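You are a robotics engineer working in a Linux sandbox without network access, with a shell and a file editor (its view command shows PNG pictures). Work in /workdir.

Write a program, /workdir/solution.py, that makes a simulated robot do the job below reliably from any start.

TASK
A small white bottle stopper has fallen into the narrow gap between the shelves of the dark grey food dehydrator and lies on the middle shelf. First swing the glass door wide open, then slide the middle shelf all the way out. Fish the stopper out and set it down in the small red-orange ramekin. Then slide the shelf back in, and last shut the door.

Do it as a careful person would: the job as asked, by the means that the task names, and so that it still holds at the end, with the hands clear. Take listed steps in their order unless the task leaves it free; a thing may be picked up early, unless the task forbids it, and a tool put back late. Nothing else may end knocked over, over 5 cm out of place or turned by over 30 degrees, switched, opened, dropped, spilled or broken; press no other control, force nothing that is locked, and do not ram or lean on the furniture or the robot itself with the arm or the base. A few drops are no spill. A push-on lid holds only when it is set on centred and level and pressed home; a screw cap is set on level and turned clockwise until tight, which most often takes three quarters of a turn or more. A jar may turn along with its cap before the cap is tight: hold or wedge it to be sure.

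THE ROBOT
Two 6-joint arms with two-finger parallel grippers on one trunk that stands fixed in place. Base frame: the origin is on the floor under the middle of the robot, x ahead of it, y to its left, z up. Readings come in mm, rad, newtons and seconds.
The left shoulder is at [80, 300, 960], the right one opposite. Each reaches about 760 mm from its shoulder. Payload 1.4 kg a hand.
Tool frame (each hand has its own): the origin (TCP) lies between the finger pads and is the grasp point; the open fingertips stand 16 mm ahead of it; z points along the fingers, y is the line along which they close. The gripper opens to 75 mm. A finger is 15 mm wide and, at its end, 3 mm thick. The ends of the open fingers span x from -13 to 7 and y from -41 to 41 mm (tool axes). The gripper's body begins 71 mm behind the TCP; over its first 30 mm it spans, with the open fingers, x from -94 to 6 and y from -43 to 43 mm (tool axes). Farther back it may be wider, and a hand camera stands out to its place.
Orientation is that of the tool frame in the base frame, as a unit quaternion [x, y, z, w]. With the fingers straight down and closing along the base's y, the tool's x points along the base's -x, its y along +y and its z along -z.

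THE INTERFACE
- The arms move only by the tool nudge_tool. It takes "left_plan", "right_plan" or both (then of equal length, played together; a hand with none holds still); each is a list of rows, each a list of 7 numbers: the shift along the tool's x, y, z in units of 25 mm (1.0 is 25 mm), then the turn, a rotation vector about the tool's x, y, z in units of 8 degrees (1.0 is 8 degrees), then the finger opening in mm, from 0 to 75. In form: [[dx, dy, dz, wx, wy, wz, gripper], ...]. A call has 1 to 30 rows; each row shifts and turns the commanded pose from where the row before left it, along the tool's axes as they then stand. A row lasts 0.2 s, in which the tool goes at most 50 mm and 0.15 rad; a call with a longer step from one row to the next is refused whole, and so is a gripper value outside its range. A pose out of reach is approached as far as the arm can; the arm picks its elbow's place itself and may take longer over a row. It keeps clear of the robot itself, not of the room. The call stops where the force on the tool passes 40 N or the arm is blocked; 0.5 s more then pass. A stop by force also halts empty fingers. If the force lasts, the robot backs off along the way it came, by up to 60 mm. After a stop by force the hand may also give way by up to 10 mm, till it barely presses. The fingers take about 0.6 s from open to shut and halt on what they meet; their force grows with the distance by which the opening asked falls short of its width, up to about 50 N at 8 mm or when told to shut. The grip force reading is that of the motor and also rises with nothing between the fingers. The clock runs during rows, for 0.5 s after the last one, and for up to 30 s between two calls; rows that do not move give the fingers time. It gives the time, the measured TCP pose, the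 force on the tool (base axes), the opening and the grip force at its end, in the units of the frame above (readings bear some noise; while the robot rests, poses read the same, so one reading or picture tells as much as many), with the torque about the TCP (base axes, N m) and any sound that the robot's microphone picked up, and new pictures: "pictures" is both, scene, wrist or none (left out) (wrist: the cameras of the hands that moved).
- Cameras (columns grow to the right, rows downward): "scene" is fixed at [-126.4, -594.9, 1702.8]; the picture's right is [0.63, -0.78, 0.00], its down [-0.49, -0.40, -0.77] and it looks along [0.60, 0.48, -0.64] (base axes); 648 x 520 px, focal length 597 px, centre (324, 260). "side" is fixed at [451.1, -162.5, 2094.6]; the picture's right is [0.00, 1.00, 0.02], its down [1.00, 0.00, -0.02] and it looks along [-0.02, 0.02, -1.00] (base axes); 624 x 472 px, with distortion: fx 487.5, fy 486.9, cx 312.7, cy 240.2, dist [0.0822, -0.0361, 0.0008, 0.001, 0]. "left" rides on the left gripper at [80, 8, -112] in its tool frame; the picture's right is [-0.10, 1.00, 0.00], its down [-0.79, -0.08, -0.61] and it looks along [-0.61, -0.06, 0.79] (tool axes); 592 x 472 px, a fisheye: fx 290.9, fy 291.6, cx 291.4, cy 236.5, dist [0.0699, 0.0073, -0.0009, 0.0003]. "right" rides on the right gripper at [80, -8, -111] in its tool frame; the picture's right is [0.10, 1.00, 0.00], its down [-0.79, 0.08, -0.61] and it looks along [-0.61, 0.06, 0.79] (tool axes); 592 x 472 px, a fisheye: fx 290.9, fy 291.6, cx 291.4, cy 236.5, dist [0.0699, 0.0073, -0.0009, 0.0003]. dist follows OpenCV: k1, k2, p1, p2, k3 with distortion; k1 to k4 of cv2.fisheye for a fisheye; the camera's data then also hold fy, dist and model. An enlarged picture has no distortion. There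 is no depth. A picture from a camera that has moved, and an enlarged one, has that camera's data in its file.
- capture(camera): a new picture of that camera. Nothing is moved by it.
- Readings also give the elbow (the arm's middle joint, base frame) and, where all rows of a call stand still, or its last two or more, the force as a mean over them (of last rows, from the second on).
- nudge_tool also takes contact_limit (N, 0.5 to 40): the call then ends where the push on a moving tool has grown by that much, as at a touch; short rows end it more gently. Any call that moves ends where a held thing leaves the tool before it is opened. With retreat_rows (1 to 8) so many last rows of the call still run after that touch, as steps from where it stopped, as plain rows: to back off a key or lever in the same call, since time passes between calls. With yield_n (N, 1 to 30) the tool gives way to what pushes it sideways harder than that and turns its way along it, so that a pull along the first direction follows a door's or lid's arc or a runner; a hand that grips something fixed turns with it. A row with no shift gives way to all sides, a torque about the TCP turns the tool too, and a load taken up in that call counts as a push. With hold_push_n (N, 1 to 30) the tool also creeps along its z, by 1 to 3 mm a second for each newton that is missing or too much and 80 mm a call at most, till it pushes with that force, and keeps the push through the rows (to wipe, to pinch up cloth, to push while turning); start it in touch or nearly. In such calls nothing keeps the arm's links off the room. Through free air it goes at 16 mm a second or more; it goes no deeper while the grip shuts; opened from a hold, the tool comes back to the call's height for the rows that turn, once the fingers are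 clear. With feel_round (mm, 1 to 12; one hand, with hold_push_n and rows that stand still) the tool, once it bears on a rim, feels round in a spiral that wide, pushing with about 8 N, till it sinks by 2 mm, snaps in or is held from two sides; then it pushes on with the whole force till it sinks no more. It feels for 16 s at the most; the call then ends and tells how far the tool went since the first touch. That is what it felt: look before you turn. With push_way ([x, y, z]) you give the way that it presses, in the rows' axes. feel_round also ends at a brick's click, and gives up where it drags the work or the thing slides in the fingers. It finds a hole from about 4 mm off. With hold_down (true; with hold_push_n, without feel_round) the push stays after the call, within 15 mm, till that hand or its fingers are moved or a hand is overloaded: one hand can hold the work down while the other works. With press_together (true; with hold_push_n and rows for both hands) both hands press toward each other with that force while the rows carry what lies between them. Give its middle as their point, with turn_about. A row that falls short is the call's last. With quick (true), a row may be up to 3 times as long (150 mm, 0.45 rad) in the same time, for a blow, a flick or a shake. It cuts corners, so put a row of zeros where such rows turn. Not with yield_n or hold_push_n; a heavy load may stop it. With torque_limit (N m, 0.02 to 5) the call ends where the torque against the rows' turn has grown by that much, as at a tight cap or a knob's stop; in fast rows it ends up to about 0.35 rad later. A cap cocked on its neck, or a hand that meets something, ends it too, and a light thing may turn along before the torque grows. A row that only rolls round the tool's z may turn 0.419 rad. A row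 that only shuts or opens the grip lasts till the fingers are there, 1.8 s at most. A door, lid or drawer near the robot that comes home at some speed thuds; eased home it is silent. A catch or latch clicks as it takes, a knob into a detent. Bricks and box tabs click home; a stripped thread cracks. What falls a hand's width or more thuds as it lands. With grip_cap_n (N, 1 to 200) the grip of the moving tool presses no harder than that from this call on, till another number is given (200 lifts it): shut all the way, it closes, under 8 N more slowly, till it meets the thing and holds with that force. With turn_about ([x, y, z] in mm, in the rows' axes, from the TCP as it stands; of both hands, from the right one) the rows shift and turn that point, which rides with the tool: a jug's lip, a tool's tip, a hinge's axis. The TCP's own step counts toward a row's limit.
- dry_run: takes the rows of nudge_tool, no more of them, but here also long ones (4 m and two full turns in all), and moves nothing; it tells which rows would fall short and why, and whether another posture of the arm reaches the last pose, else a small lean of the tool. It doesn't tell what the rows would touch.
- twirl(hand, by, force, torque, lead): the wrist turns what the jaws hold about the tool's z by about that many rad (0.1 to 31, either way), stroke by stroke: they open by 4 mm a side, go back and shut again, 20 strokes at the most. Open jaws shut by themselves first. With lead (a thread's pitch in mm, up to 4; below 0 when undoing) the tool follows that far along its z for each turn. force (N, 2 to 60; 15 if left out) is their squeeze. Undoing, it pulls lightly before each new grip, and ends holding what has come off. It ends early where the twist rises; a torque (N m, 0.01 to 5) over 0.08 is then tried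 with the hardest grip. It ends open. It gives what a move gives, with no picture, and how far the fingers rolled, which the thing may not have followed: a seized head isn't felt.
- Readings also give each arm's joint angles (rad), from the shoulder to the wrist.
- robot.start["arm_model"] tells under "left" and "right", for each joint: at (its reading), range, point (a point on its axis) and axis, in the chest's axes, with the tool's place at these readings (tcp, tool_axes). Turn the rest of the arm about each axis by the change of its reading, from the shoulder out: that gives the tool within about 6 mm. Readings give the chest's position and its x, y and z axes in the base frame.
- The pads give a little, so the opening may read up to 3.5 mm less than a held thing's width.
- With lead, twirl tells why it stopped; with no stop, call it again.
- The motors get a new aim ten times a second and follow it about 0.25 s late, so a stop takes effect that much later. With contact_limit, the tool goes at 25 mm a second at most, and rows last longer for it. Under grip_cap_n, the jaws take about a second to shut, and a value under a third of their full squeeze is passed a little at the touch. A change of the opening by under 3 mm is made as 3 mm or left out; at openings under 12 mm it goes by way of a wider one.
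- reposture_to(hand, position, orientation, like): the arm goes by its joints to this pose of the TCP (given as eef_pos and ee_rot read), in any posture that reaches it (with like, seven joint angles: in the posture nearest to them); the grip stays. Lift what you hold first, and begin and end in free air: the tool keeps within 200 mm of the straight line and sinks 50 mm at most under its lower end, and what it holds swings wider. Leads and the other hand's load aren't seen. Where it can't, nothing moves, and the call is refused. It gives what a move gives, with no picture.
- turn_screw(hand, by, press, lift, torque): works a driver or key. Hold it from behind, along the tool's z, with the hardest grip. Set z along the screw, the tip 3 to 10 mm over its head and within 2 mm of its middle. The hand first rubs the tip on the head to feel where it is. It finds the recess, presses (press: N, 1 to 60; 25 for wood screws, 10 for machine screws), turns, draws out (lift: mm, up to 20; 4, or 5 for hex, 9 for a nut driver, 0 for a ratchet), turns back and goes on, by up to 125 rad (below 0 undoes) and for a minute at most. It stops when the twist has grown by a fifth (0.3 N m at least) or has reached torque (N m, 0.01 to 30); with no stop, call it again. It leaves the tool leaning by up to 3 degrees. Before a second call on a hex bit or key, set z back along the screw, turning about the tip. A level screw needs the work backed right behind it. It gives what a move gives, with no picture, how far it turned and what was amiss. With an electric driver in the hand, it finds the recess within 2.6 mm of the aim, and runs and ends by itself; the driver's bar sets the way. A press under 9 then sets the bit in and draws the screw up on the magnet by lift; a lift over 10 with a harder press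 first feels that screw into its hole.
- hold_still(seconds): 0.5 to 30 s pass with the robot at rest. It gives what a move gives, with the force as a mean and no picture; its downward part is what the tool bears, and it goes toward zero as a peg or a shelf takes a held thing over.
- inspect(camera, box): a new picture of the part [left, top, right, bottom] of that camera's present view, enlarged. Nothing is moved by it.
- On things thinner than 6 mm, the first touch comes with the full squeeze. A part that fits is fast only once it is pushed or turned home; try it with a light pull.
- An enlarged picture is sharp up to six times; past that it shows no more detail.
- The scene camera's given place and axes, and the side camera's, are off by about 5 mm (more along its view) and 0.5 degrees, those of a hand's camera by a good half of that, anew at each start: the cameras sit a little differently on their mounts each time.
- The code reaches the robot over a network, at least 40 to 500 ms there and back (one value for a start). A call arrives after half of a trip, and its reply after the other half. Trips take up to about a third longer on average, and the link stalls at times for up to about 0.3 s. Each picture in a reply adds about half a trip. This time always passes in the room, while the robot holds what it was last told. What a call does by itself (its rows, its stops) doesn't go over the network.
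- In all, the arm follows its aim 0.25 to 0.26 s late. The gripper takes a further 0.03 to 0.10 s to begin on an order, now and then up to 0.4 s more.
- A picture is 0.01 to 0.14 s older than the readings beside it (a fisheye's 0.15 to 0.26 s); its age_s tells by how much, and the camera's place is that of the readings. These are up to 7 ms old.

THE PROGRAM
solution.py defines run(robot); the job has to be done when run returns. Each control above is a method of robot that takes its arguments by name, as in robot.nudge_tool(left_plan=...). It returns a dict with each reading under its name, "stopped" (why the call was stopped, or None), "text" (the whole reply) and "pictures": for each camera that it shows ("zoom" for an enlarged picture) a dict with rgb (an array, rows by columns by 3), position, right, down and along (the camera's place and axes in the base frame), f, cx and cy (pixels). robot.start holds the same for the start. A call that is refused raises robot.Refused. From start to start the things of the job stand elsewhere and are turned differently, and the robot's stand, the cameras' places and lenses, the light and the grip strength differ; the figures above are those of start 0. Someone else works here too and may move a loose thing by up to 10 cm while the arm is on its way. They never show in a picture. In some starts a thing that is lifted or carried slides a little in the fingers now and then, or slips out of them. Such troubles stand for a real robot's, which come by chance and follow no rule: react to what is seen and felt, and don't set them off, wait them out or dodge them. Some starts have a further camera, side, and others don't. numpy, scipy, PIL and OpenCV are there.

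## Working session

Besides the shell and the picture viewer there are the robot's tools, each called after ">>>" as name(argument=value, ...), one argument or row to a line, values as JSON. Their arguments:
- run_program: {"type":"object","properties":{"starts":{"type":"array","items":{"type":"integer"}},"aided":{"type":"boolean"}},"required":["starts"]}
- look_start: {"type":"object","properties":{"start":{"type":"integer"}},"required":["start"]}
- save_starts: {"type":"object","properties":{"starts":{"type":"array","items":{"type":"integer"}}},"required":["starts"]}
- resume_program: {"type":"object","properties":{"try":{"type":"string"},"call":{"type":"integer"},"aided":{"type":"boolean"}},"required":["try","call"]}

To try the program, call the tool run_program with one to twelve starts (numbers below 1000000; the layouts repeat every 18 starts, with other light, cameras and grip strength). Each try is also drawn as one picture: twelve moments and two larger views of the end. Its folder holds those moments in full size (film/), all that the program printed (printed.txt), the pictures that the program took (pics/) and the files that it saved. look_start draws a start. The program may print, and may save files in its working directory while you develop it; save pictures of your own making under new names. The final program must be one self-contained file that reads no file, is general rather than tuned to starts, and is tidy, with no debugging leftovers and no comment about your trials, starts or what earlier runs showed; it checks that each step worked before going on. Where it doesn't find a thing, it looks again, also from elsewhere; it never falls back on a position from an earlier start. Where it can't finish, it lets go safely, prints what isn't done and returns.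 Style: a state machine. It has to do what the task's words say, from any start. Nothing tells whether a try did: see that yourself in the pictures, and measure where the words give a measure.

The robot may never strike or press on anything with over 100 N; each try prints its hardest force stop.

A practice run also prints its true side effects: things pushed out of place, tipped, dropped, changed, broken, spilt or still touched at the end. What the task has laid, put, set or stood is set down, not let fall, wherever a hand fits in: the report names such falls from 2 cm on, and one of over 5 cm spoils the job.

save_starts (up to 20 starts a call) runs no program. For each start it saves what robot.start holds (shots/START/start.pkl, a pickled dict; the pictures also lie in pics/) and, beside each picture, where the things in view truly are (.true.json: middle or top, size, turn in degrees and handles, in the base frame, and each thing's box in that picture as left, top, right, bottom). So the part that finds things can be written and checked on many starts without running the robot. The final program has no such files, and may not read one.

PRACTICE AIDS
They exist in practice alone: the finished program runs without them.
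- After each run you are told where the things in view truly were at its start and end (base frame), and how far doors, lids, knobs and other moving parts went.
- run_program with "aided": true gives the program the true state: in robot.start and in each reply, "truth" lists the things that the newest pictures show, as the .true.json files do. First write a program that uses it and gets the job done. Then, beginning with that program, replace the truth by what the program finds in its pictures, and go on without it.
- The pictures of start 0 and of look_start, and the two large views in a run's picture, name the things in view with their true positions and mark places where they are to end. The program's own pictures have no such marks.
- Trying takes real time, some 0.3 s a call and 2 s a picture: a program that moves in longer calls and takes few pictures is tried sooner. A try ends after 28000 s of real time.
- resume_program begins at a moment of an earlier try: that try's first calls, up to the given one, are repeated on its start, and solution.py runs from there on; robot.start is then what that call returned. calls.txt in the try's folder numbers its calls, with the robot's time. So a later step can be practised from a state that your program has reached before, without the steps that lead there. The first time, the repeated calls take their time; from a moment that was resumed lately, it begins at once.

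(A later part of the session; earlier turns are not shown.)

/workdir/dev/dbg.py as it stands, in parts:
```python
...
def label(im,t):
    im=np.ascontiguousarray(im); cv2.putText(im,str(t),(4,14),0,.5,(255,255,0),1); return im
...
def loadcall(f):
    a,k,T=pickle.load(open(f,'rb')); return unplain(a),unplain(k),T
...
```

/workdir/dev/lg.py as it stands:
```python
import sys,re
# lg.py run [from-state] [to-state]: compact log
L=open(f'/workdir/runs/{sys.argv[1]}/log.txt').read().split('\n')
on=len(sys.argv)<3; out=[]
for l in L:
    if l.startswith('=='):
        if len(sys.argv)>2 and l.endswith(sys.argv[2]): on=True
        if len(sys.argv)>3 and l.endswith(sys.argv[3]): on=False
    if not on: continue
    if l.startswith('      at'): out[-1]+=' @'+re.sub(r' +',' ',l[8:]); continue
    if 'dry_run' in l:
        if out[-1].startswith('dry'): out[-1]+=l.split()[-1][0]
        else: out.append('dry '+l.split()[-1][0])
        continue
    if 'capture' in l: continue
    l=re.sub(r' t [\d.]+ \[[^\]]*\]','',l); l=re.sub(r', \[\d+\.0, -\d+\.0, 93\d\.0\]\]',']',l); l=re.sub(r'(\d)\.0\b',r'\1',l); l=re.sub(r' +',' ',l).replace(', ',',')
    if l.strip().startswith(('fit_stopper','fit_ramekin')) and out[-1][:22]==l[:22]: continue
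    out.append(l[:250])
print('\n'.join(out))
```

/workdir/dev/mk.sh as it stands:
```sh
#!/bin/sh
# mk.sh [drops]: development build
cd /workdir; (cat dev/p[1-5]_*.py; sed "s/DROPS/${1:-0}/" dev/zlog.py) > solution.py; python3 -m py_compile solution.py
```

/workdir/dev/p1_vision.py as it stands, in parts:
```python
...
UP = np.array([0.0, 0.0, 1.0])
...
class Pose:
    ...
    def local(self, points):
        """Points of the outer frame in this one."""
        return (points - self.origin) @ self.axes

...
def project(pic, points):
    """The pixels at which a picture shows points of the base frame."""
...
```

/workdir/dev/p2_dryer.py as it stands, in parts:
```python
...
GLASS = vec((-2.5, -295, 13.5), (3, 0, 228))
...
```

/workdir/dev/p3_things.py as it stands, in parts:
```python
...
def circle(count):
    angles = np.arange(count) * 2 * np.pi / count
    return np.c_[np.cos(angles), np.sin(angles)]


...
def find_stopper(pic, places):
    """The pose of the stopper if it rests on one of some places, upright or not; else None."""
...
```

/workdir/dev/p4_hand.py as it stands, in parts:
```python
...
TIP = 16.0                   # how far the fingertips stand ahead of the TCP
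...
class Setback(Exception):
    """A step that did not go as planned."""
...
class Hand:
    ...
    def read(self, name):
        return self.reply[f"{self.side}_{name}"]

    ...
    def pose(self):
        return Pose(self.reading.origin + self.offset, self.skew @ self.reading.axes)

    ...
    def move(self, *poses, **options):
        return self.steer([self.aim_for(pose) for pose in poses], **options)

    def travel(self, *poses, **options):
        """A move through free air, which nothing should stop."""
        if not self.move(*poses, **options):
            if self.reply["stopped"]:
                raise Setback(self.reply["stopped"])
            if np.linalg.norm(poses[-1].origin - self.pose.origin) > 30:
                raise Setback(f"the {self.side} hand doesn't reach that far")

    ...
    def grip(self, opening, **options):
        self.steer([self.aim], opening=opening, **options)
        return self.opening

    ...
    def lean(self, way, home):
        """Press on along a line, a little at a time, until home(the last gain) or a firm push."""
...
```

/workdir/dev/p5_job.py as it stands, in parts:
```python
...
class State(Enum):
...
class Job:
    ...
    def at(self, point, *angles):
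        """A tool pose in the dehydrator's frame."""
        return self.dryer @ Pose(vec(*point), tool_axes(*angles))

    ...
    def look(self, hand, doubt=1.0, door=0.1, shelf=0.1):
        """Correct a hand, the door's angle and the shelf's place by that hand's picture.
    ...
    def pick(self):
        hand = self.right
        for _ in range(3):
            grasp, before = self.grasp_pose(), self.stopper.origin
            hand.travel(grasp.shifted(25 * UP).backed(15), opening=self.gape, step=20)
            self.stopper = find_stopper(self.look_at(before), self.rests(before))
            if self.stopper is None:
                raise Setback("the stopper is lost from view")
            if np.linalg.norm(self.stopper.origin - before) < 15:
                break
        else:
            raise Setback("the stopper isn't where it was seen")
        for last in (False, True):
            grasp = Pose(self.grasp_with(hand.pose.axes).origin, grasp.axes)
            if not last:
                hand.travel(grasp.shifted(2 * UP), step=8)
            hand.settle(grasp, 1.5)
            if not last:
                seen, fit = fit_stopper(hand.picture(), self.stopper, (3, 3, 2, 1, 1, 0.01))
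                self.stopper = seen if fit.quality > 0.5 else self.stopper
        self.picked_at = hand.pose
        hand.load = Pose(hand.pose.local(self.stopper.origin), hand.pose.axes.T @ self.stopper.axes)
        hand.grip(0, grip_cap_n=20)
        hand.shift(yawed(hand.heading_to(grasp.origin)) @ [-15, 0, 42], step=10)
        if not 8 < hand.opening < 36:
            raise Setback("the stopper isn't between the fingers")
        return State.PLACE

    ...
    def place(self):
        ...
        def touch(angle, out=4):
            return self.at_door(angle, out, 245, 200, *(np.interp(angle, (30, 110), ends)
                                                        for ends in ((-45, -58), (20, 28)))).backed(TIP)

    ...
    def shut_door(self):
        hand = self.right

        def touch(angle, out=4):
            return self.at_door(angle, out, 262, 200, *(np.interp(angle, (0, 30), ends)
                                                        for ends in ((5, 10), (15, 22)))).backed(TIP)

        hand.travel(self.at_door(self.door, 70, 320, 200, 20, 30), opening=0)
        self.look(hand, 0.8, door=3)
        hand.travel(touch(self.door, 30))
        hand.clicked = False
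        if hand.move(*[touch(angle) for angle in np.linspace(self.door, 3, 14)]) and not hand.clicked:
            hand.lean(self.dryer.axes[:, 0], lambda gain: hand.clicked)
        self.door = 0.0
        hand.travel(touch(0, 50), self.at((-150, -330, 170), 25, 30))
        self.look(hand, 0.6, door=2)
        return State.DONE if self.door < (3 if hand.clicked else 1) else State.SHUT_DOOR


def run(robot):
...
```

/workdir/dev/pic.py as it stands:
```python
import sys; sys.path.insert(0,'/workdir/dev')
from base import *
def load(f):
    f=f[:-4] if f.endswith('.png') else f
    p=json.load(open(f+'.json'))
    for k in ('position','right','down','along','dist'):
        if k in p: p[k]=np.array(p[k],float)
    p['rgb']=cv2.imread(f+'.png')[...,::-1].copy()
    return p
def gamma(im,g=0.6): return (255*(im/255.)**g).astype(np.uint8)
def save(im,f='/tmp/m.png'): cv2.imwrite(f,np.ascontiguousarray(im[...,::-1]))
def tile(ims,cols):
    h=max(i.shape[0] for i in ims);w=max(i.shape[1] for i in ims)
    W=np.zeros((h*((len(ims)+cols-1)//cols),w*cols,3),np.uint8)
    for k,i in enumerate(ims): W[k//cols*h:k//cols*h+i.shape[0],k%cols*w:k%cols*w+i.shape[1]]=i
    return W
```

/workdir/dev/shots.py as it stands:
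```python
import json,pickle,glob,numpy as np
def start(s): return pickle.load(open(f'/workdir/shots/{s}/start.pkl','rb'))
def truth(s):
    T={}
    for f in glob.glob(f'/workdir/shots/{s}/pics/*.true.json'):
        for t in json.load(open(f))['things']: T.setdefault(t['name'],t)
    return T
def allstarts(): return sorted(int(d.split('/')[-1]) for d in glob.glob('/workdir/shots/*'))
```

```bash
cd /workdir; python3 dev/lg.py 020_start31 PLACE PUSH_SHELF | grep -v "fit_ramekin\|^dry" | cut -c1-190 | head -60; python3 dev/lg.py 020_start25 SHUT_DOOR | cut -c1-200 | tail -22
```

```text
== State.PLACE
67 r 3 F [2,1,1.6] g 15 20.9 [110,180,[508,-57,1067],1]  @ [ 503.6 -67.7 1086.3] lag [-0.3 -1.7 5.3] 
DROP 0
68 r 1 F [4.4,3,1.8] g 24 0.1 [110,180,[509,-59,1038],0]  @ [ 503.7 -67.6 1086.6] lag [-0.4 -1.8 5. ] 
69 r 1 F [-2.5,-1.4,-2.7] g 0 36.6 [110,180,[509,-59,1038],0]  @ [ 503. -68.9 1087.8] lag [ 0.3 -0.5 3.8] 
70 r 1 F [-1.6,-1.3,-3.3] g 0 36.1 [110,180,[509,-59,1038],0]  @ [ 503. -68.9 1087.9] lag [ 0.3 -0.5 3.7] 
71 r 1 F [-2.7,-0.5,-3.4] g 24 0 [110,180,[509,-59,1038],0]  @ [ 503. -68.9 1088. ] lag [ 0.3 -0.5 3.6] 
72 r 4 F [2.9,1.9,1] g 24 0 [110,180,[509,-59,1038],0]  @ [ 475.6 -85.4 1118.8] lag [-2.4 -2.9 4.4] 
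== State.SEARCH
73 r 3 F [7.3,3.4,4.8] g 40 0.1 [110,180,[509,-59,1038],0]  @ [ 468.1 -60. 1110.2] lag [-1.3 1. 2.3] 
 fit_hand [ 0.5 0.4 -1.5 0.2 0.1 -0.1 109.6 179.1] q 0.64 [0.58,0.79,0.62] 0.2s
 fit_stopper [ 508.2 -63.6 1027.3] tilt [ 0.1 -0. 10. ] q 0.93
 fit_stopper [ 530.7 -50.6 1019.3] tilt [ 0. 0.1 10. ] q 0.60
 fit_stopper [ 662.6 -75.3 1023.2] tilt [ 0.1 -0. 10. ] q 0.56
 fit_stopper [ 507.5 -64. 1027.6] tilt [ 0.1 0. 10. ] q 0.93
 find_stopper [ 507.5 -64. 1027.6] 0.3s
== State.PICK
77 r 3 F [-7.1,-1.4,-6.4] g 40 0.1 [110,180,[509,-59,1038],0]  @ [ 490.9 -74.1 1094.6] lag [ 1.9 0.1 -2.1] 
 fit_hand [ -1.7 2.5 1.9 -0.2 -0. 0.3 109.7 179.2] q 0.59 [0.56,0.69,0.57] 0.2s
 fit_stopper [ 508.7 -63.7 1027.8] tilt [-0. 0. 10.] q 0.91
 fit_stopper [ 563.5 56.1 1018.9] tilt [-0. 0. 10.] q 0.59
 find_stopper [ 508.7 -63.7 1027.8] 0.3s
80 r 5 F [0.4,0,1.7] g 40 0 [110,180,[509,-59,1038],0]  @ [ 501.1 -68.3 1066.4] lag [ 1.3 0.5 -7.3] 
81 r 2 F [0.8,2.2,3.2] g 40 0 [110,180,[509,-59,1038],0]  @ [ 502.7 -67.6 1056.2] lag [ 1. 0.3 -6.4] 
 fit_stopper [ 508.8 -63. 1027.2] tilt [ 0.1 0.1 10. ] q 0.85
84 r 1 F [-4.1,-1.5,0.2] g 27.9 17.4 [110,180,[510,-60,1038],0]  @ [ 503. -66.9 1051.9] lag [ 0.7 -0.4 -2.1] 
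85 r 5 F [1.6,1.1,-1.8] g 27.9 16.8 [110,180,[498,-66,1069],1]  @ [ 492.1 -73.1 1083.6] lag [-1.6 -1.4 8.2] 
== State.PLACE
86 r 6 F [-1.8,-0.1,0.3] g 0 10.7 [110,180,[605,-183,926],112] ['stopped in row 6 (right hand): the held thing left the tool; the commanded pose is now the measured one'] @ [ 526.5 -245.9 10
87 r 1 F [-0.1,0.8,0] g 0 10.3 [110,180,[605,-183,926],112]  @ [ 526.7 -246.7 1086.7] lag [-0.2 0.8 -0.2] 
88 r 1 F [-0.4,-0.6,-0.7] g 24 0.1 [110,180,[605,-183,926],112]  @ [ 526.7 -246.8 1086.7] lag [-0.2 0.9 -0.2] 
89 r 5 F [4.8,1.5,3.5] g 24 0.1 [110,180,[605,-183,926],112]  @ [ 491.4 -253. 1115.2] lag [-3.1 -0.5 2.8] 
== State.SEARCH
91 r 13 F [0.9,-0.2,0.4] g 40 0 [110,180,[605,-183,926],112]  @ [ 481.7 -305.8 1095.7] lag [-1. -0.2 1.8] 
 fit_stopper [ 635.1 -284.2 937. ] tilt [ 6. 7.1 -3.7] q 0.56
 find_stopper None 1.8s
95 r 6 F [-3.9,0.1,0.3] g 40 0.1 [110,180,[605,-183,926],112]  @ [ 621.6 -356.1 1099.5] lag [ 3.1 -2.1 -2. ] 
 find_stopper None 1.8s
98 r 13 F [0.7,-1.5,-0.6] g 40 0 [110,180,[605,-183,926],112]  @ [ 528.9 -251.7 1086. ] lag [-2.9 2.4 1.5] 
99 r 7 F [-6.2,-4,-6.3] g 40 0 [110,180,[605,-183,926],112]  @ [ 466.6 -60.7 1112.5] lag [ 0.1 1.6 -0. ] 
 fit_hand [ 1.3 -1.9 -1.6 0.2 0. -0.3 109.7 179.2] q 0.66 [0.62,0.8,0.6] 0.2s
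 fit_stopper [ 616.5 101. 1021.3] tilt [ 0.1 0.1 10. ] q 0.62
 fit_stopper [ 601.2 105.7 1042.4] tilt [ 9.2 -0.7 -3.8] q 0.58
 fit_stopper [ 498.4 9.9 1042.2] tilt [ 9.3 0.6 -3.6] q 0.57
 fit_stopper [ 620.7 -86.3 1041.9] tilt [ -0.1 0. -10. ] q 0.58
 find_stopper None 1.8s
102 r 3 F [-1.7,0.2,-3.5] g 40 0.1 [110,180,[605,-183,926],112]  @ [ 438.8 -111.6 1121.5] lag [-2.2 -2.4 6. ] 
 fit_hand [ -2. 2.1 1.8 -0.1 -0.1 0.4 109.7 179.2] q 0.64 [0.56,0.78,0.73] 0.2s
 fit_stopper [ 567.3 67.7 1023. ] tilt [-0. -0. 10.] q 0.62
 fit_stopper [ 485.4 -65.6 1027.4] tilt [-0. 0. 10.] q 0.60
 fit_stopper [ 501.8 -0.1 1048.8] tilt [ -0. -0. -10.] q 0.62
 fit_stopper [ 493. -5.8 1040.2] tilt [-0.7 9.1 -4. ] q 0.65
 fit_stopper [ 501.6 0.8 1040.7] tilt [-5.3 7.8 -3.3] q 0.59
 fit_stopper [ 480. -35.2 1047.9] tilt [ 0.2 -0.3 -10. ] q 0.58
 fit_stopper [ 475.7 -42.3 1040.3] tilt [ 9.3 -0.3 -3.7] q 0.56
 fit_stopper [ 493.3 -38.5 1041.3] tilt [ 4. 8.5 -3.5] q 0.59
 fit_stopper [ 604.7 108.2 1041.1] tilt [ 4.2 8.3 -3.8] q 0.56
 fit_stopper [ 620.5 105.5 1043.3] tilt [ 5.3 -7.6 -3.8] q 0.58
 find_stopper None 1.8s
105 r 6 F [0.8,0.6,1.9] g 40 0 [110,180,[605,-183,926],112]  @ [ 523.9 -249.2 1093. ] lag [ 2.1 -0.1 -5.5] 
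221 r 2 F [-10.3,-2.1,-1.8] g 0 41.9 [4.5,0,[580,-150,930],90]  @ [ 542.9 -134. 1113.1] lag [ 9.9 1.4 -0.8] 
222 r 2 F [-12.4,-1.4,-2.9] g 0 41.5 [4.5,0,[580,-150,930],90]  @ [ 544.2 -127.6 1101.2] lag [12.6 -5. 11.2] 
223 r 4 F [-10.4,-0.1,-1.9] g 0 41.5 [4.5,0,[580,-150,930],90]  @ [ 544.3 -126.7 1106.3] lag [16.5 -9. 12.2] 
224 r 3 F [-11.6,0.4,-1.9] g 0 41 [4.5,0,[580,-150,930],90]  @ [ 545.1 -126.8 1105.7] lag [ 19.7 -12.5 16.3] 
225 r 3 F [-16.9,-1.7,-5.1] g 0 41.8 [4.5,0,[580,-150,930],90]  @ [ 545.2 -129.7 1106.2] lag [ 23.7 -13.2 19.6] 
226 r 3 F [-15.9,-0.3,-3.1] g 0 41.1 [4.5,0,[580,-151,930],90]  @ [ 545.7 -129.5 1105.4] lag [ 27.2 -15.5 23.9] 
227 r 3 F [-17.7,0.1,-4.5] g 0 41 [4.5,0,[580,-151,930],90]  @ [ 546.2 -129.1 1105.1] lag [ 30.7 -18.1 28.2] 
228 r 7 F [4.8,2.1,3.1] g 0 41.5 [4.6,0,[580,-151,930],90]  @ [ 432.3 -199.5 1080.7] lag [ 0.1 -1.1 -2.7] 
 fit_hand [-0.4 2.3 -0.5 0.2 -0.4 0.1 0.1 1.5] q 0.57 [0.56,0.06,0.74] 0.2s
 fit_hand [-0.5 2.4 -0.5 0.2 -0.4 0. -2.3 1.5] q 0.57 [0.56,0.12,0.74] 0.1s
 fit_hand [-0.4 2.2 -0.6 0.2 -0.4 0.1 8.6 1.5] q 0.53 [0.56,0.29,0.75] 0.2s
 fit_hand [-0.6 2.1 -0.1 0.2 -0.3 0.1 18.2 1.5] q 0.52 [0.56,0.24,0.74] 0.2s
 fit_hand [-0.4 2.3 -0.6 0.2 -0.4 0.1 29.4 1.5] q 0.51 [0.56,0.19,0.74] 0.2s
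 fit_hand [-0.4 2.3 -0.6 0.3 -0.4 0.1 41.1 1.5] q 0.49 [0.56,0.12,0.74] 0.2s
 fit_hand [-0.5 2.3 -0.6 0.2 -0.5 0.1 50.6 1.5] q 0.48 [0.56,0.09,0.75] 0.2s
 fit_hand [-0.4 2.3 -0.3 0.2 -0.4 0.1 60. 1.5] q 0.52 [0.56,0.09,0.74] 0.2s
 fit_hand [-0.4 2.4 -0.5 0.2 -0.4 0. 72.3 1.5] q 0.53 [0.56,0.16,0.74] 0.2s
 fit_hand [-0.4 2.2 -0.5 0.2 -0.4 0.1 81.4 1.5] q 0.54 [0.57,0.15,0.74] 0.2s
 fit_hand [-0.4 2.2 -0.3 0.2 -0.4 0.1 94.2 1.5] q 0.54 [0.56,0.17,0.74] 0.2s
 fit_hand [-0.4 2.3 -0.7 0.2 -0.5 0.1 98.6 1.5] q 0.55 [0.56,0.18,0.74] 0.2s
 fit_hand [ -0.4 2.3 -0.5 0.2 -0.4 0.1 111.6 1.5] q 0.54 [0.56,0.14,0.74] 0.2s
```

```bash
cd /workdir && cat > /tmp/t5.py <<'EOF'
exec(open('/workdir/dev/dbg.py').read())
ims=[]
for r in sys.argv[1:]:
  n=0; last=None
  for fn in sorted(glob.glob(f'runs/{r}/*find_stopper.pkl'))[2:]:
    a,k,T=loadcall(fn); p=a[0]; c=np.array(T['bottle stopper']['centre'])
    if np.linalg.norm((a[1]-c)[:,:2],axis=1).min()>10 or abs(a[1][0,2]-c[2])>50: continue
    u,v=project(p,c)
    if not(0<u<592 and 0<v<472): continue
    if last is not None and np.linalg.norm(last-p['position'])<30: continue
    last=p['position']
    im=gamma(p['rgb'],.8).copy(); im[p['hidden']]=im[p['hidden']]*[1,.8,1]; cv2.circle(im,(int(u),int(v)),40,(0,255,0),1)
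    ims.append(label(cv2.resize(im[::-1,::-1],None,fx=.75,fy=.75,interpolation=cv2.INTER_AREA),fn[9:-17]+' tilt %d'%T['bottle stopper']['tilt'])); n+=1
    if n==2: break
save(tile(ims,4))
EOF
python3 /tmp/t5.py 020_start31 020_start25 020_start23 020_start28 020_start18 020_start22
```

```text
(no output)
```

View /tmp/m.png

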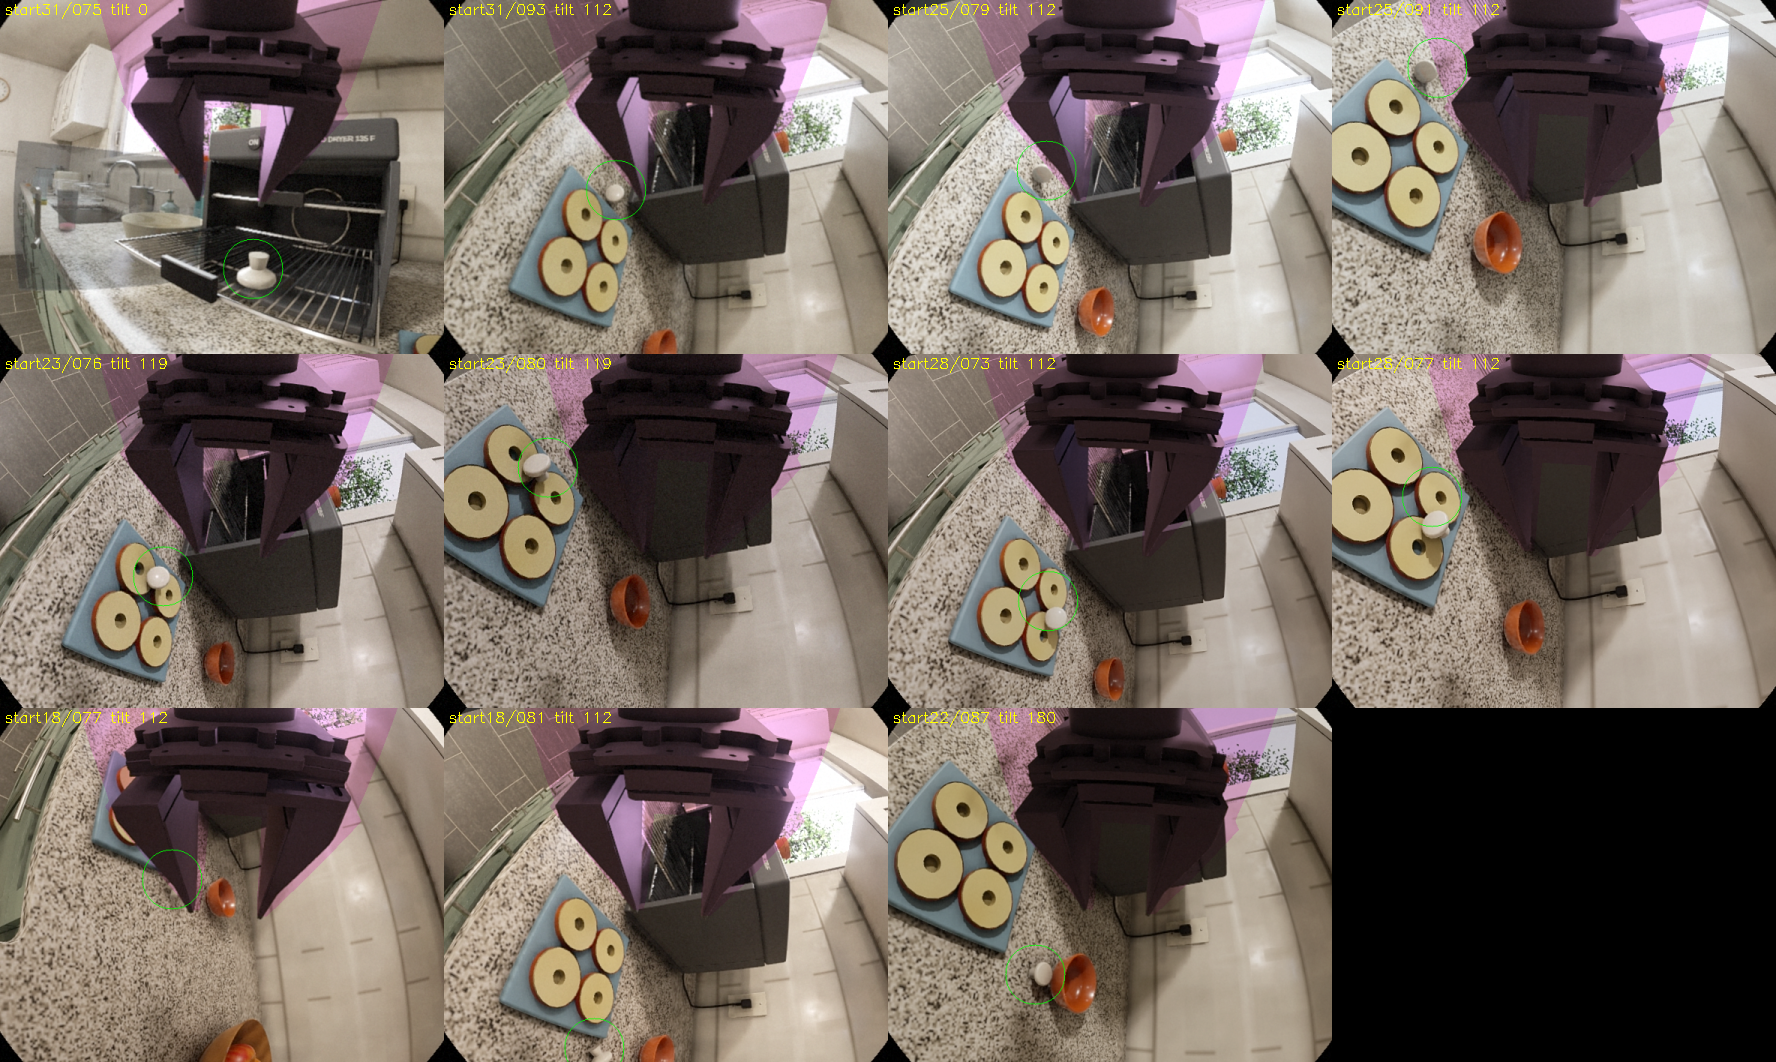

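```bash
cd /workdir && cat > dev/sub.py <<'EOF'
def sub(f,pairs):
    f='/workdir/dev/'+f
    s=open(f).read()
    for a,b in pairs:
        assert s.count(a)==1,(f,a,s.count(a))
        s=s.replace(a,b)
    open(f,'w').write(s)
def between(f,a,b,new):
    f='/workdir/dev/'+f
    s=open(f).read(); i=s.index(a); j=s.index(b,i) if b else len(s)
    open(f,'w').write(s[:i]+new+s[j:])
EOF
python3 - <<'EOF'
exec(open('/workdir/dev/sub.py').read())
sub('p5_job.py',[
('''        hand.grip(0, grip_cap_n=20)
''','''        if hand.grip(0, grip_cap_n=20) > 19 and self.stopper.axes[2, 2] > 0.8:
            hand.load = None
            raise Setback("the fingers have shut on the stopper's body, not its stem")
'''),
('''        hand.clicked = False
        if hand.move(*[touch(angle) for angle in np.linspace(self.door, 3, 14)]) and not hand.clicked:
            hand.lean(self.dryer.axes[:, 0], lambda gain: hand.clicked)
        self.door = 0.0
        hand.travel(touch(0, 50), self.at((-150, -330, 170), 25, 30))
        self.look(hand, 0.6, door=2)
        return State.DONE if self.door < (3 if hand.clicked else 1) else State.SHUT_DOOR
''','''        hand.clicked = False
        if hand.move(*[touch(angle) for angle in np.linspace(self.door, 3, 14)]) and not hand.clicked:
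            hand.lean(self.dryer.axes[:, 0], lambda gain: hand.clicked)
        gap = 0 if hand.clicked else GLASS[0, 0] - self.dryer.local(hand.pose.place(TIP * UP))[0]
        self.door = np.degrees(max(gap, 0) / 262)
        hand.travel(touch(self.door, 50), self.at((-150, -330, 170), 25, 30))
        self.look(hand, 0.6, door=2)
        return State.DONE if gap < 5 and self.door < 3 else State.SHUT_DOOR
'''),
])
EOF
sh dev/mk.sh 0; grep -c click runs/019_*/log.txt runs/020_*/log.txt | tr '\n' ' '; for r in runs/019_* runs/020_*; do grep fit_hand $r/log.txt | tail -14 | awk 'NR==1{a=$0} {l[NR]=$0} END{print l[NR-12]}' | cut -c1-110; done
```

```text
runs/019_start10/log.txt:1 runs/019_start11/log.txt:1 runs/019_start12/log.txt:1 runs/019_start13/log.txt:1 runs/019_start14/log.txt:1 runs/019_start15/log.txt:1 runs/019_start17/log.txt:1 runs/019_start3/log.txt:1 runs/020_start18/log.txt:1 runs/020_start22/log.txt:1 runs/020_start23/log.txt:1 runs/020_start25/log.txt:0 runs/020_start28/log.txt:1 runs/020_start31/log.txt:1     fit_hand [-0.1  3.4 -3.6  1.7  0.6 -0.1  0.1  1.7] q 0.55 [0.52, 0.23, 0.74] 0.2s
    fit_hand [-1.9  4.2 -2.5  0.9 -0.1 -0.3  0.4  1.5] q 0.59 [0.57, 0.26, 0.77] 0.2s
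    fit_hand [ 2.4 -6.3 -0.   0.3 -0.9  0.2 -1.4  2.7] q 0.55 [0.52, 0.41, 0.71] 0.2s
    fit_hand [-3.3  0.8 -4.1  0.8 -0.1 -0.4 -2.5  2.4] q 0.59 [0.56, 0.41, 0.72] 0.2s
    fit_hand [ 1.4  1.4 -1.2  0.1  0.2 -0.1  0.1  2.2] q 0.58 [0.56, 0.37, 0.72] 0.2s
    fit_hand [-0.9 -3.2  1.1 -0.   0.1 -0.4 -2.5  1.4] q 0.57 [0.53, 0.39, 0.77] 0.2s
    fit_hand [-0.6  7.3  1.9  1.4 -0.4 -0.7  0.2  2.2] q 0.59 [0.57, 0.43, 0.71] 0.2s
    fit_hand [-1.6 13.9  0.   2.1 -0.5 -1.3  2.   2.3] q 0.60 [0.58, 0.4, 0.74] 0.2s
    fit_hand [-1.3  5.8 -2.1  1.6  0.3 -0.2  0.2  2.4] q 0.58 [0.56, 0.39, 0.71] 0.2s
    fit_hand [ 1.7  1.5 -1.3 -0.4 -0.1 -0.3  0.6  1.9] q 0.58 [0.55, 0.26, 0.77] 0.2s
    fit_hand [-3.   5.3 -4.5  0.5 -0.4 -0.5  0.6  1.5] q 0.58 [0.55, 0.29, 0.77] 0.2s
    fit_hand [-0.4  2.3 -0.5  0.2 -0.4  0.1  0.1  1.5] q 0.57 [0.56, 0.06, 0.74] 0.2s
    fit_hand [ 0.2  3.6 -2.4  1.6  0.6 -0.1  0.5  1.2] q 0.57 [0.54, 0.29, 0.75] 0.2s
    fit_hand [-1.2  4.5 -2.9  1.1  0.  -0.1  0.   2.9] q 0.58 [0.55, 0.43, 0.74] 0.2s
```

>>> run_program(
  starts=[100001,200002,300003,400004,500005,600006,700007,800008,900009,123456,234567,345678],
)

```text
start 100001: the program ran to its end; ended at 192 s after 133 calls; force stops 0; side effects: none; picture: runs/021_start100001/film.png
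truly, at the start (base frame, mm): dehydrator door middle [586.0, -24.0, 1034.0], turned to 0.0 degrees (shut 0.0, open 110.0); middle drying tray middle [711.0, -20.0, 1024.0], slid to 0.0 (shut 0.0, open 180.0); bottle stopper middle [647.0, -20.0, 1038.0], turned 90.0 degrees; ramekin middle [785.0, -412.0, 935.0], turned 154.0 degrees; apple ring middle [506.0, -326.0, 928.0], turned -90.0 degrees; apple ring middle [506.0, -254.0, 928.0], turned -90.0 degrees; blue fruit board middle [542.0, -290.0, 919.0], turned -90.0 degrees; apple ring middle [578.0, -326.0, 928.0], turned -90.0 degrees; apple ring middle [578.0, -254.0, 928.0], turned -90.0 degrees; linen chest top drawer middle [607.0, 296.0, 768.0], slid to 0.0 (shut 0.0, open 400.0); bowl cabinet drawer middle [608.0, -221.0, 769.0], slid to 0.0 (shut 0.0, open 400.0); popcorn bowl middle [642.0, 310.0, 960.0], turned -90.0 degrees; smoothie glass middle [480.0, 630.0, 979.0], turned 90.0 degrees; linen chest second drawer middle [607.0, 296.0, 603.0], slid to -0.0 (shut 0.0, open 400.0); strawberry middle [-19.0, -594.0, 934.0], turned 46.0 degrees
truly, at the end (base frame, mm): dehydrator door middle [586.0, -24.0, 1034.0], turned to -0.0 degrees (shut 0.0, open 110.0); middle drying tray middle [711.0, -20.0, 1024.0], slid to 0.0 (shut 0.0, open 180.0); bottle stopper middle [777.0, -408.0, 933.0], turned 48.0 degrees; ramekin middle [785.0, -412.0, 935.0], turned 154.0 degrees; apple ring middle [506.0, -254.0, 928.0], turned -90.0 degrees; apple ring middle [506.0, -326.0, 928.0], turned -90.0 degrees; blue fruit board middle [542.0, -290.0, 919.0], turned -90.0 degrees; apple ring middle [578.0, -254.0, 928.0], turned -90.0 degrees; apple ring middle [578.0, -326.0, 928.0], turned -90.0 degrees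; dehydrator power key middle [589.0, 30.0, 1171.0], slid to -0.0 (shut 0.0, open 3.0); top drying tray middle [711.0, -20.0, 1084.0], slid to 0.0 (shut 0.0, open 180.0); bottom drying tray middle [711.0, -20.0, 964.0], slid to 0.0 (shut 0.0, open 180.0); bowl cabinet drawer middle [608.0, -221.0, 769.0], slid to 0.0 (shut 0.0, open 400.0); smoothie glass middle [480.0, 630.0, 979.0], turned 90.0 degrees; food dehydrator middle [742.0, -20.0, 1056.0], turned -90.0 degrees; popcorn bowl middle [642.0, 310.0, 960.0], turned -90.0 degrees
truly, parts that move: dehydrator door turns from 0 (shut) to 110 (open) degrees: 0 at the start, 0 to 109.6 on the way, -0 at the end; middle drying tray slides from 0 (shut) to 180 (open) mm: 0 at the start, 0 to 180 on the way, 0 at the end; linen chest top drawer slides from 0 (shut) to 400 (open) mm: 0 at the start, 0 to 0 on the way, 0 at the end; bowl cabinet drawer slides from 0 (shut) to 400 (open) mm: 0 at the start, 0 to 0 on the way, 0 at the end; linen chest second drawer slides from 0 (shut) to 400 (open) mm: -0 at the start, -0 to -0 on the way, -0 at the end; dehydrator power key slides from 0 (shut) to 3 (open) mm: -0 at the start, -0 to -0 on the way, -0 at the end; stand mixer beater turns from 0 (shut) to 180 (open) degrees: 0 at the start, 0 to 0 on the way, 0 at the end; top drying tray slides from 0 (shut) to 180 (open) mm: 0 at the start, 0 to 0 on the way, 0 at the end
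The job is done.

start 200002: the program ran to its end; ended at 196 s after 127 calls; force stops 0; side effects: none; picture: runs/021_start200002/film.png
truly, at the start (base frame, mm): dehydrator door middle [636.0, -74.0, 1034.0], turned to 0.0 degrees (shut 0.0, open 110.0); middle drying tray middle [761.0, -70.0, 1024.0], slid to 0.0 (shut 0.0, open 180.0); bottle stopper middle [697.0, -70.0, 1038.0], turned 90.0 degrees; ramekin middle [795.0, -441.0, 935.0], turned 116.0 degrees; apple ring middle [556.0, -304.0, 928.0], turned -90.0 degrees; apple ring middle [556.0, -376.0, 928.0], turned -90.0 degrees; blue fruit board middle [592.0, -340.0, 919.0], turned -90.0 degrees; apple ring middle [628.0, -304.0, 928.0], turned -90.0 degrees; apple ring middle [628.0, -376.0, 928.0], turned -90.0 degrees; bowl cabinet drawer middle [658.0, -271.0, 769.0], slid to 0.0 (shut 0.0, open 400.0); linen chest top drawer middle [657.0, 246.0, 768.0], slid to 0.0 (shut 0.0, open 400.0); popcorn bowl middle [692.0, 260.0, 960.0], turned -90.0 degrees; smoothie glass middle [530.0, 580.0, 979.0], turned 90.0 degrees; linen chest second drawer middle [657.0, 246.0, 603.0], slid to -0.0 (shut 0.0, open 400.0); frother start key middle [730.0, 540.0, 938.0], slid to -0.0 (shut 0.0, open 3.0); bottom drying tray middle [761.0, -70.0, 964.0], slid to 0.0 (shut 0.0, open 180.0)
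truly, at the end (base frame, mm): dehydrator door middle [636.0, -74.0, 1034.0], turned to -0.0 degrees (shut 0.0, open 110.0); middle drying tray middle [761.0, -70.0, 1024.0], slid to 0.0 (shut 0.0, open 180.0); bottle stopper middle [788.0, -436.0, 933.0], turned 78.0 degrees; ramekin middle [795.0, -441.0, 935.0], turned 116.0 degrees; apple ring middle [556.0, -304.0, 928.0], turned -90.0 degrees; apple ring middle [556.0, -376.0, 928.0], turned -90.0 degrees; blue fruit board middle [592.0, -340.0, 919.0], turned -90.0 degrees; apple ring middle [628.0, -304.0, 928.0], turned -90.0 degrees; apple ring middle [628.0, -376.0, 928.0], turned -90.0 degrees; dehydrator power key middle [639.0, -20.0, 1171.0], slid to -0.0 (shut 0.0, open 3.0); top drying tray middle [761.0, -70.0, 1084.0], slid to 0.0 (shut 0.0, open 180.0); bottom drying tray middle [761.0, -70.0, 964.0], slid to 0.0 (shut 0.0, open 180.0); bowl cabinet drawer middle [658.0, -271.0, 769.0], slid to 0.0 (shut 0.0, open 400.0); smoothie glass middle [530.0, 580.0, 979.0], turned 90.0 degrees; food dehydrator middle [792.0, -70.0, 1056.0], turned -90.0 degrees
truly, parts that move: dehydrator door turns from 0 (shut) to 110 (open) degrees: 0 at the start, 0 to 110 on the way, -0 at the end; middle drying tray slides from 0 (shut) to 180 (open) mm: 0 at the start, 0 to 180 on the way, 0 at the end; bowl cabinet drawer slides from 0 (shut) to 400 (open) mm: 0 at the start, 0 to 0 on the way, 0 at the end; linen chest top drawer slides from 0 (shut) to 400 (open) mm: 0 at the start, 0 to 0 on the way, 0 at the end; linen chest second drawer slides from 0 (shut) to 400 (open) mm: -0 at the start, -0 to -0 on the way, -0 at the end; frother start key slides from 0 (shut) to 3 (open) mm: -0 at the start, -0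 to -0 on the way, -0 at the end; bottom drying tray slides from 0 (shut) to 180 (open) mm: 0 at the start, 0 to 0 on the way, 0 at the end; dehydrator power key slides from 0 (shut) to 3 (open) mm: -0 at the start, -0 to -0 on the way, -0 at the end
The job is done.

start 300003: the program ran to its end; ended at 185 s after 131 calls; force stops 0; side effects: none; picture: runs/021_start300003/film.png
truly, at the start (base frame, mm): dehydrator door middle [586.0, -24.0, 1034.0], turned to 0.0 degrees (shut 0.0, open 110.0); middle drying tray middle [711.0, -20.0, 1024.0], slid to 0.0 (shut 0.0, open 180.0); bottle stopper middle [647.0, -20.0, 1038.0], turned 90.0 degrees; ramekin middle [739.0, -407.0, 935.0], turned -105.0 degrees; apple ring middle [506.0, -326.0, 928.0], turned -90.0 degrees; apple ring middle [506.0, -254.0, 928.0], turned -90.0 degrees; blue fruit board middle [542.0, -290.0, 919.0], turned -90.0 degrees; apple ring middle [578.0, -326.0, 928.0], turned -90.0 degrees; apple ring middle [578.0, -254.0, 928.0], turned -90.0 degrees; linen chest top drawer middle [607.0, 296.0, 768.0], slid to 0.0 (shut 0.0, open 400.0); bowl cabinet drawer middle [608.0, -221.0, 769.0], slid to 0.0 (shut 0.0, open 400.0); popcorn bowl middle [642.0, 310.0, 960.0], turned -90.0 degrees; smoothie glass middle [480.0, 630.0, 979.0], turned 90.0 degrees; linen chest second drawer middle [607.0, 296.0, 603.0], slid to -0.0 (shut 0.0, open 400.0); berry bowl middle [-30.0, -600.0, 932.0], turned -180.0 degrees
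truly, at the end (base frame, mm): dehydrator door middle [586.0, -24.0, 1034.0], turned to 0.0 degrees (shut 0.0, open 110.0); middle drying tray middle [711.0, -20.0, 1024.0], slid to 0.0 (shut 0.0, open 180.0); bottle stopper middle [742.0, -406.0, 933.0], turned -25.0 degrees; ramekin middle [739.0, -407.0, 935.0], turned -105.0 degrees; apple ring middle [506.0, -254.0, 928.0], turned -90.0 degrees; apple ring middle [506.0, -326.0, 928.0], turned -90.0 degrees; blue fruit board middle [542.0, -290.0, 919.0], turned -90.0 degrees; apple ring middle [578.0, -254.0, 928.0], turned -90.0 degrees; apple ring middle [578.0, -326.0, 928.0], turned -90.0 degrees; dehydrator power key middle [589.0, 30.0, 1171.0], slid to -0.0 (shut 0.0, open 3.0); top drying tray middle [711.0, -20.0, 1084.0], slid to 0.0 (shut 0.0, open 180.0); bottom drying tray middle [711.0, -20.0, 964.0], slid to 0.0 (shut 0.0, open 180.0); smoothie glass middle [480.0, 630.0, 979.0], turned 90.0 degrees; bowl cabinet drawer middle [608.0, -221.0, 769.0], slid to 0.0 (shut 0.0, open 400.0); food dehydrator middle [742.0, -20.0, 1056.0], turned -90.0 degrees; popcorn bowl middle [642.0, 310.0, 960.0], turned -90.0 degrees
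truly, parts that move: dehydrator door turns from 0 (shut) to 110 (open) degrees: 0 at the start, 0 to 110 on the way, 0 at the end; middle drying tray slides from 0 (shut) to 180 (open) mm: 0 at the start, 0 to 180 on the way, 0 at the end; linen chest top drawer slides from 0 (shut) to 400 (open) mm: 0 at the start, 0 to 0 on the way, 0 at the end; bowl cabinet drawer slides from 0 (shut) to 400 (open) mm: 0 at the start, 0 to 0 on the way, 0 at the end; linen chest second drawer slides from 0 (shut) to 400 (open) mm: -0 at the start, -0 to -0 on the way, -0 at the end; dehydrator power key slides from 0 (shut) to 3 (open) mm: -0 at the start, -0 to -0 on the way, -0 at the end; top drying tray slides from 0 (shut) to 180 (open) mm: 0 at the start, 0 to 0 on the way, 0 at the end; bottom drying tray slides from 0 (shut) to 180 (open) mm: 0 at the start, 0 to 0 on the way, 0 at the end
The job is done.

start 400004: the program ran to its end; ended at 200 s after 124 calls; force stops 0; side effects: none; picture: runs/021_start400004/film.png
truly, at the start (base frame, mm): dehydrator door middle [586.0, -24.0, 1034.0], turned to 0.0 degrees (shut 0.0, open 110.0); middle drying tray middle [711.0, -20.0, 1024.0], slid to 0.0 (shut 0.0, open 180.0); bottle stopper middle [647.0, -20.0, 1038.0], turned 90.0 degrees; ramekin middle [785.0, -376.0, 935.0], turned -54.0 degrees; apple ring middle [506.0, -326.0, 928.0], turned -90.0 degrees; apple ring middle [506.0, -254.0, 928.0], turned -90.0 degrees; blue fruit board middle [542.0, -290.0, 919.0], turned -90.0 degrees; apple ring middle [578.0, -326.0, 928.0], turned -90.0 degrees; apple ring middle [578.0, -254.0, 928.0], turned -90.0 degrees; linen chest top drawer middle [607.0, 296.0, 768.0], slid to 0.0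 (shut 0.0, open 400.0); bowl cabinet drawer middle [608.0, -221.0, 769.0], slid to 0.0 (shut 0.0, open 400.0); popcorn bowl middle [642.0, 310.0, 960.0], turned -90.0 degrees; smoothie glass middle [480.0, 630.0, 979.0], turned 90.0 degrees; linen chest second drawer middle [607.0, 296.0, 603.0], slid to -0.0 (shut 0.0, open 400.0); strawberry middle [-19.0, -594.0, 934.0], turned 46.0 degrees
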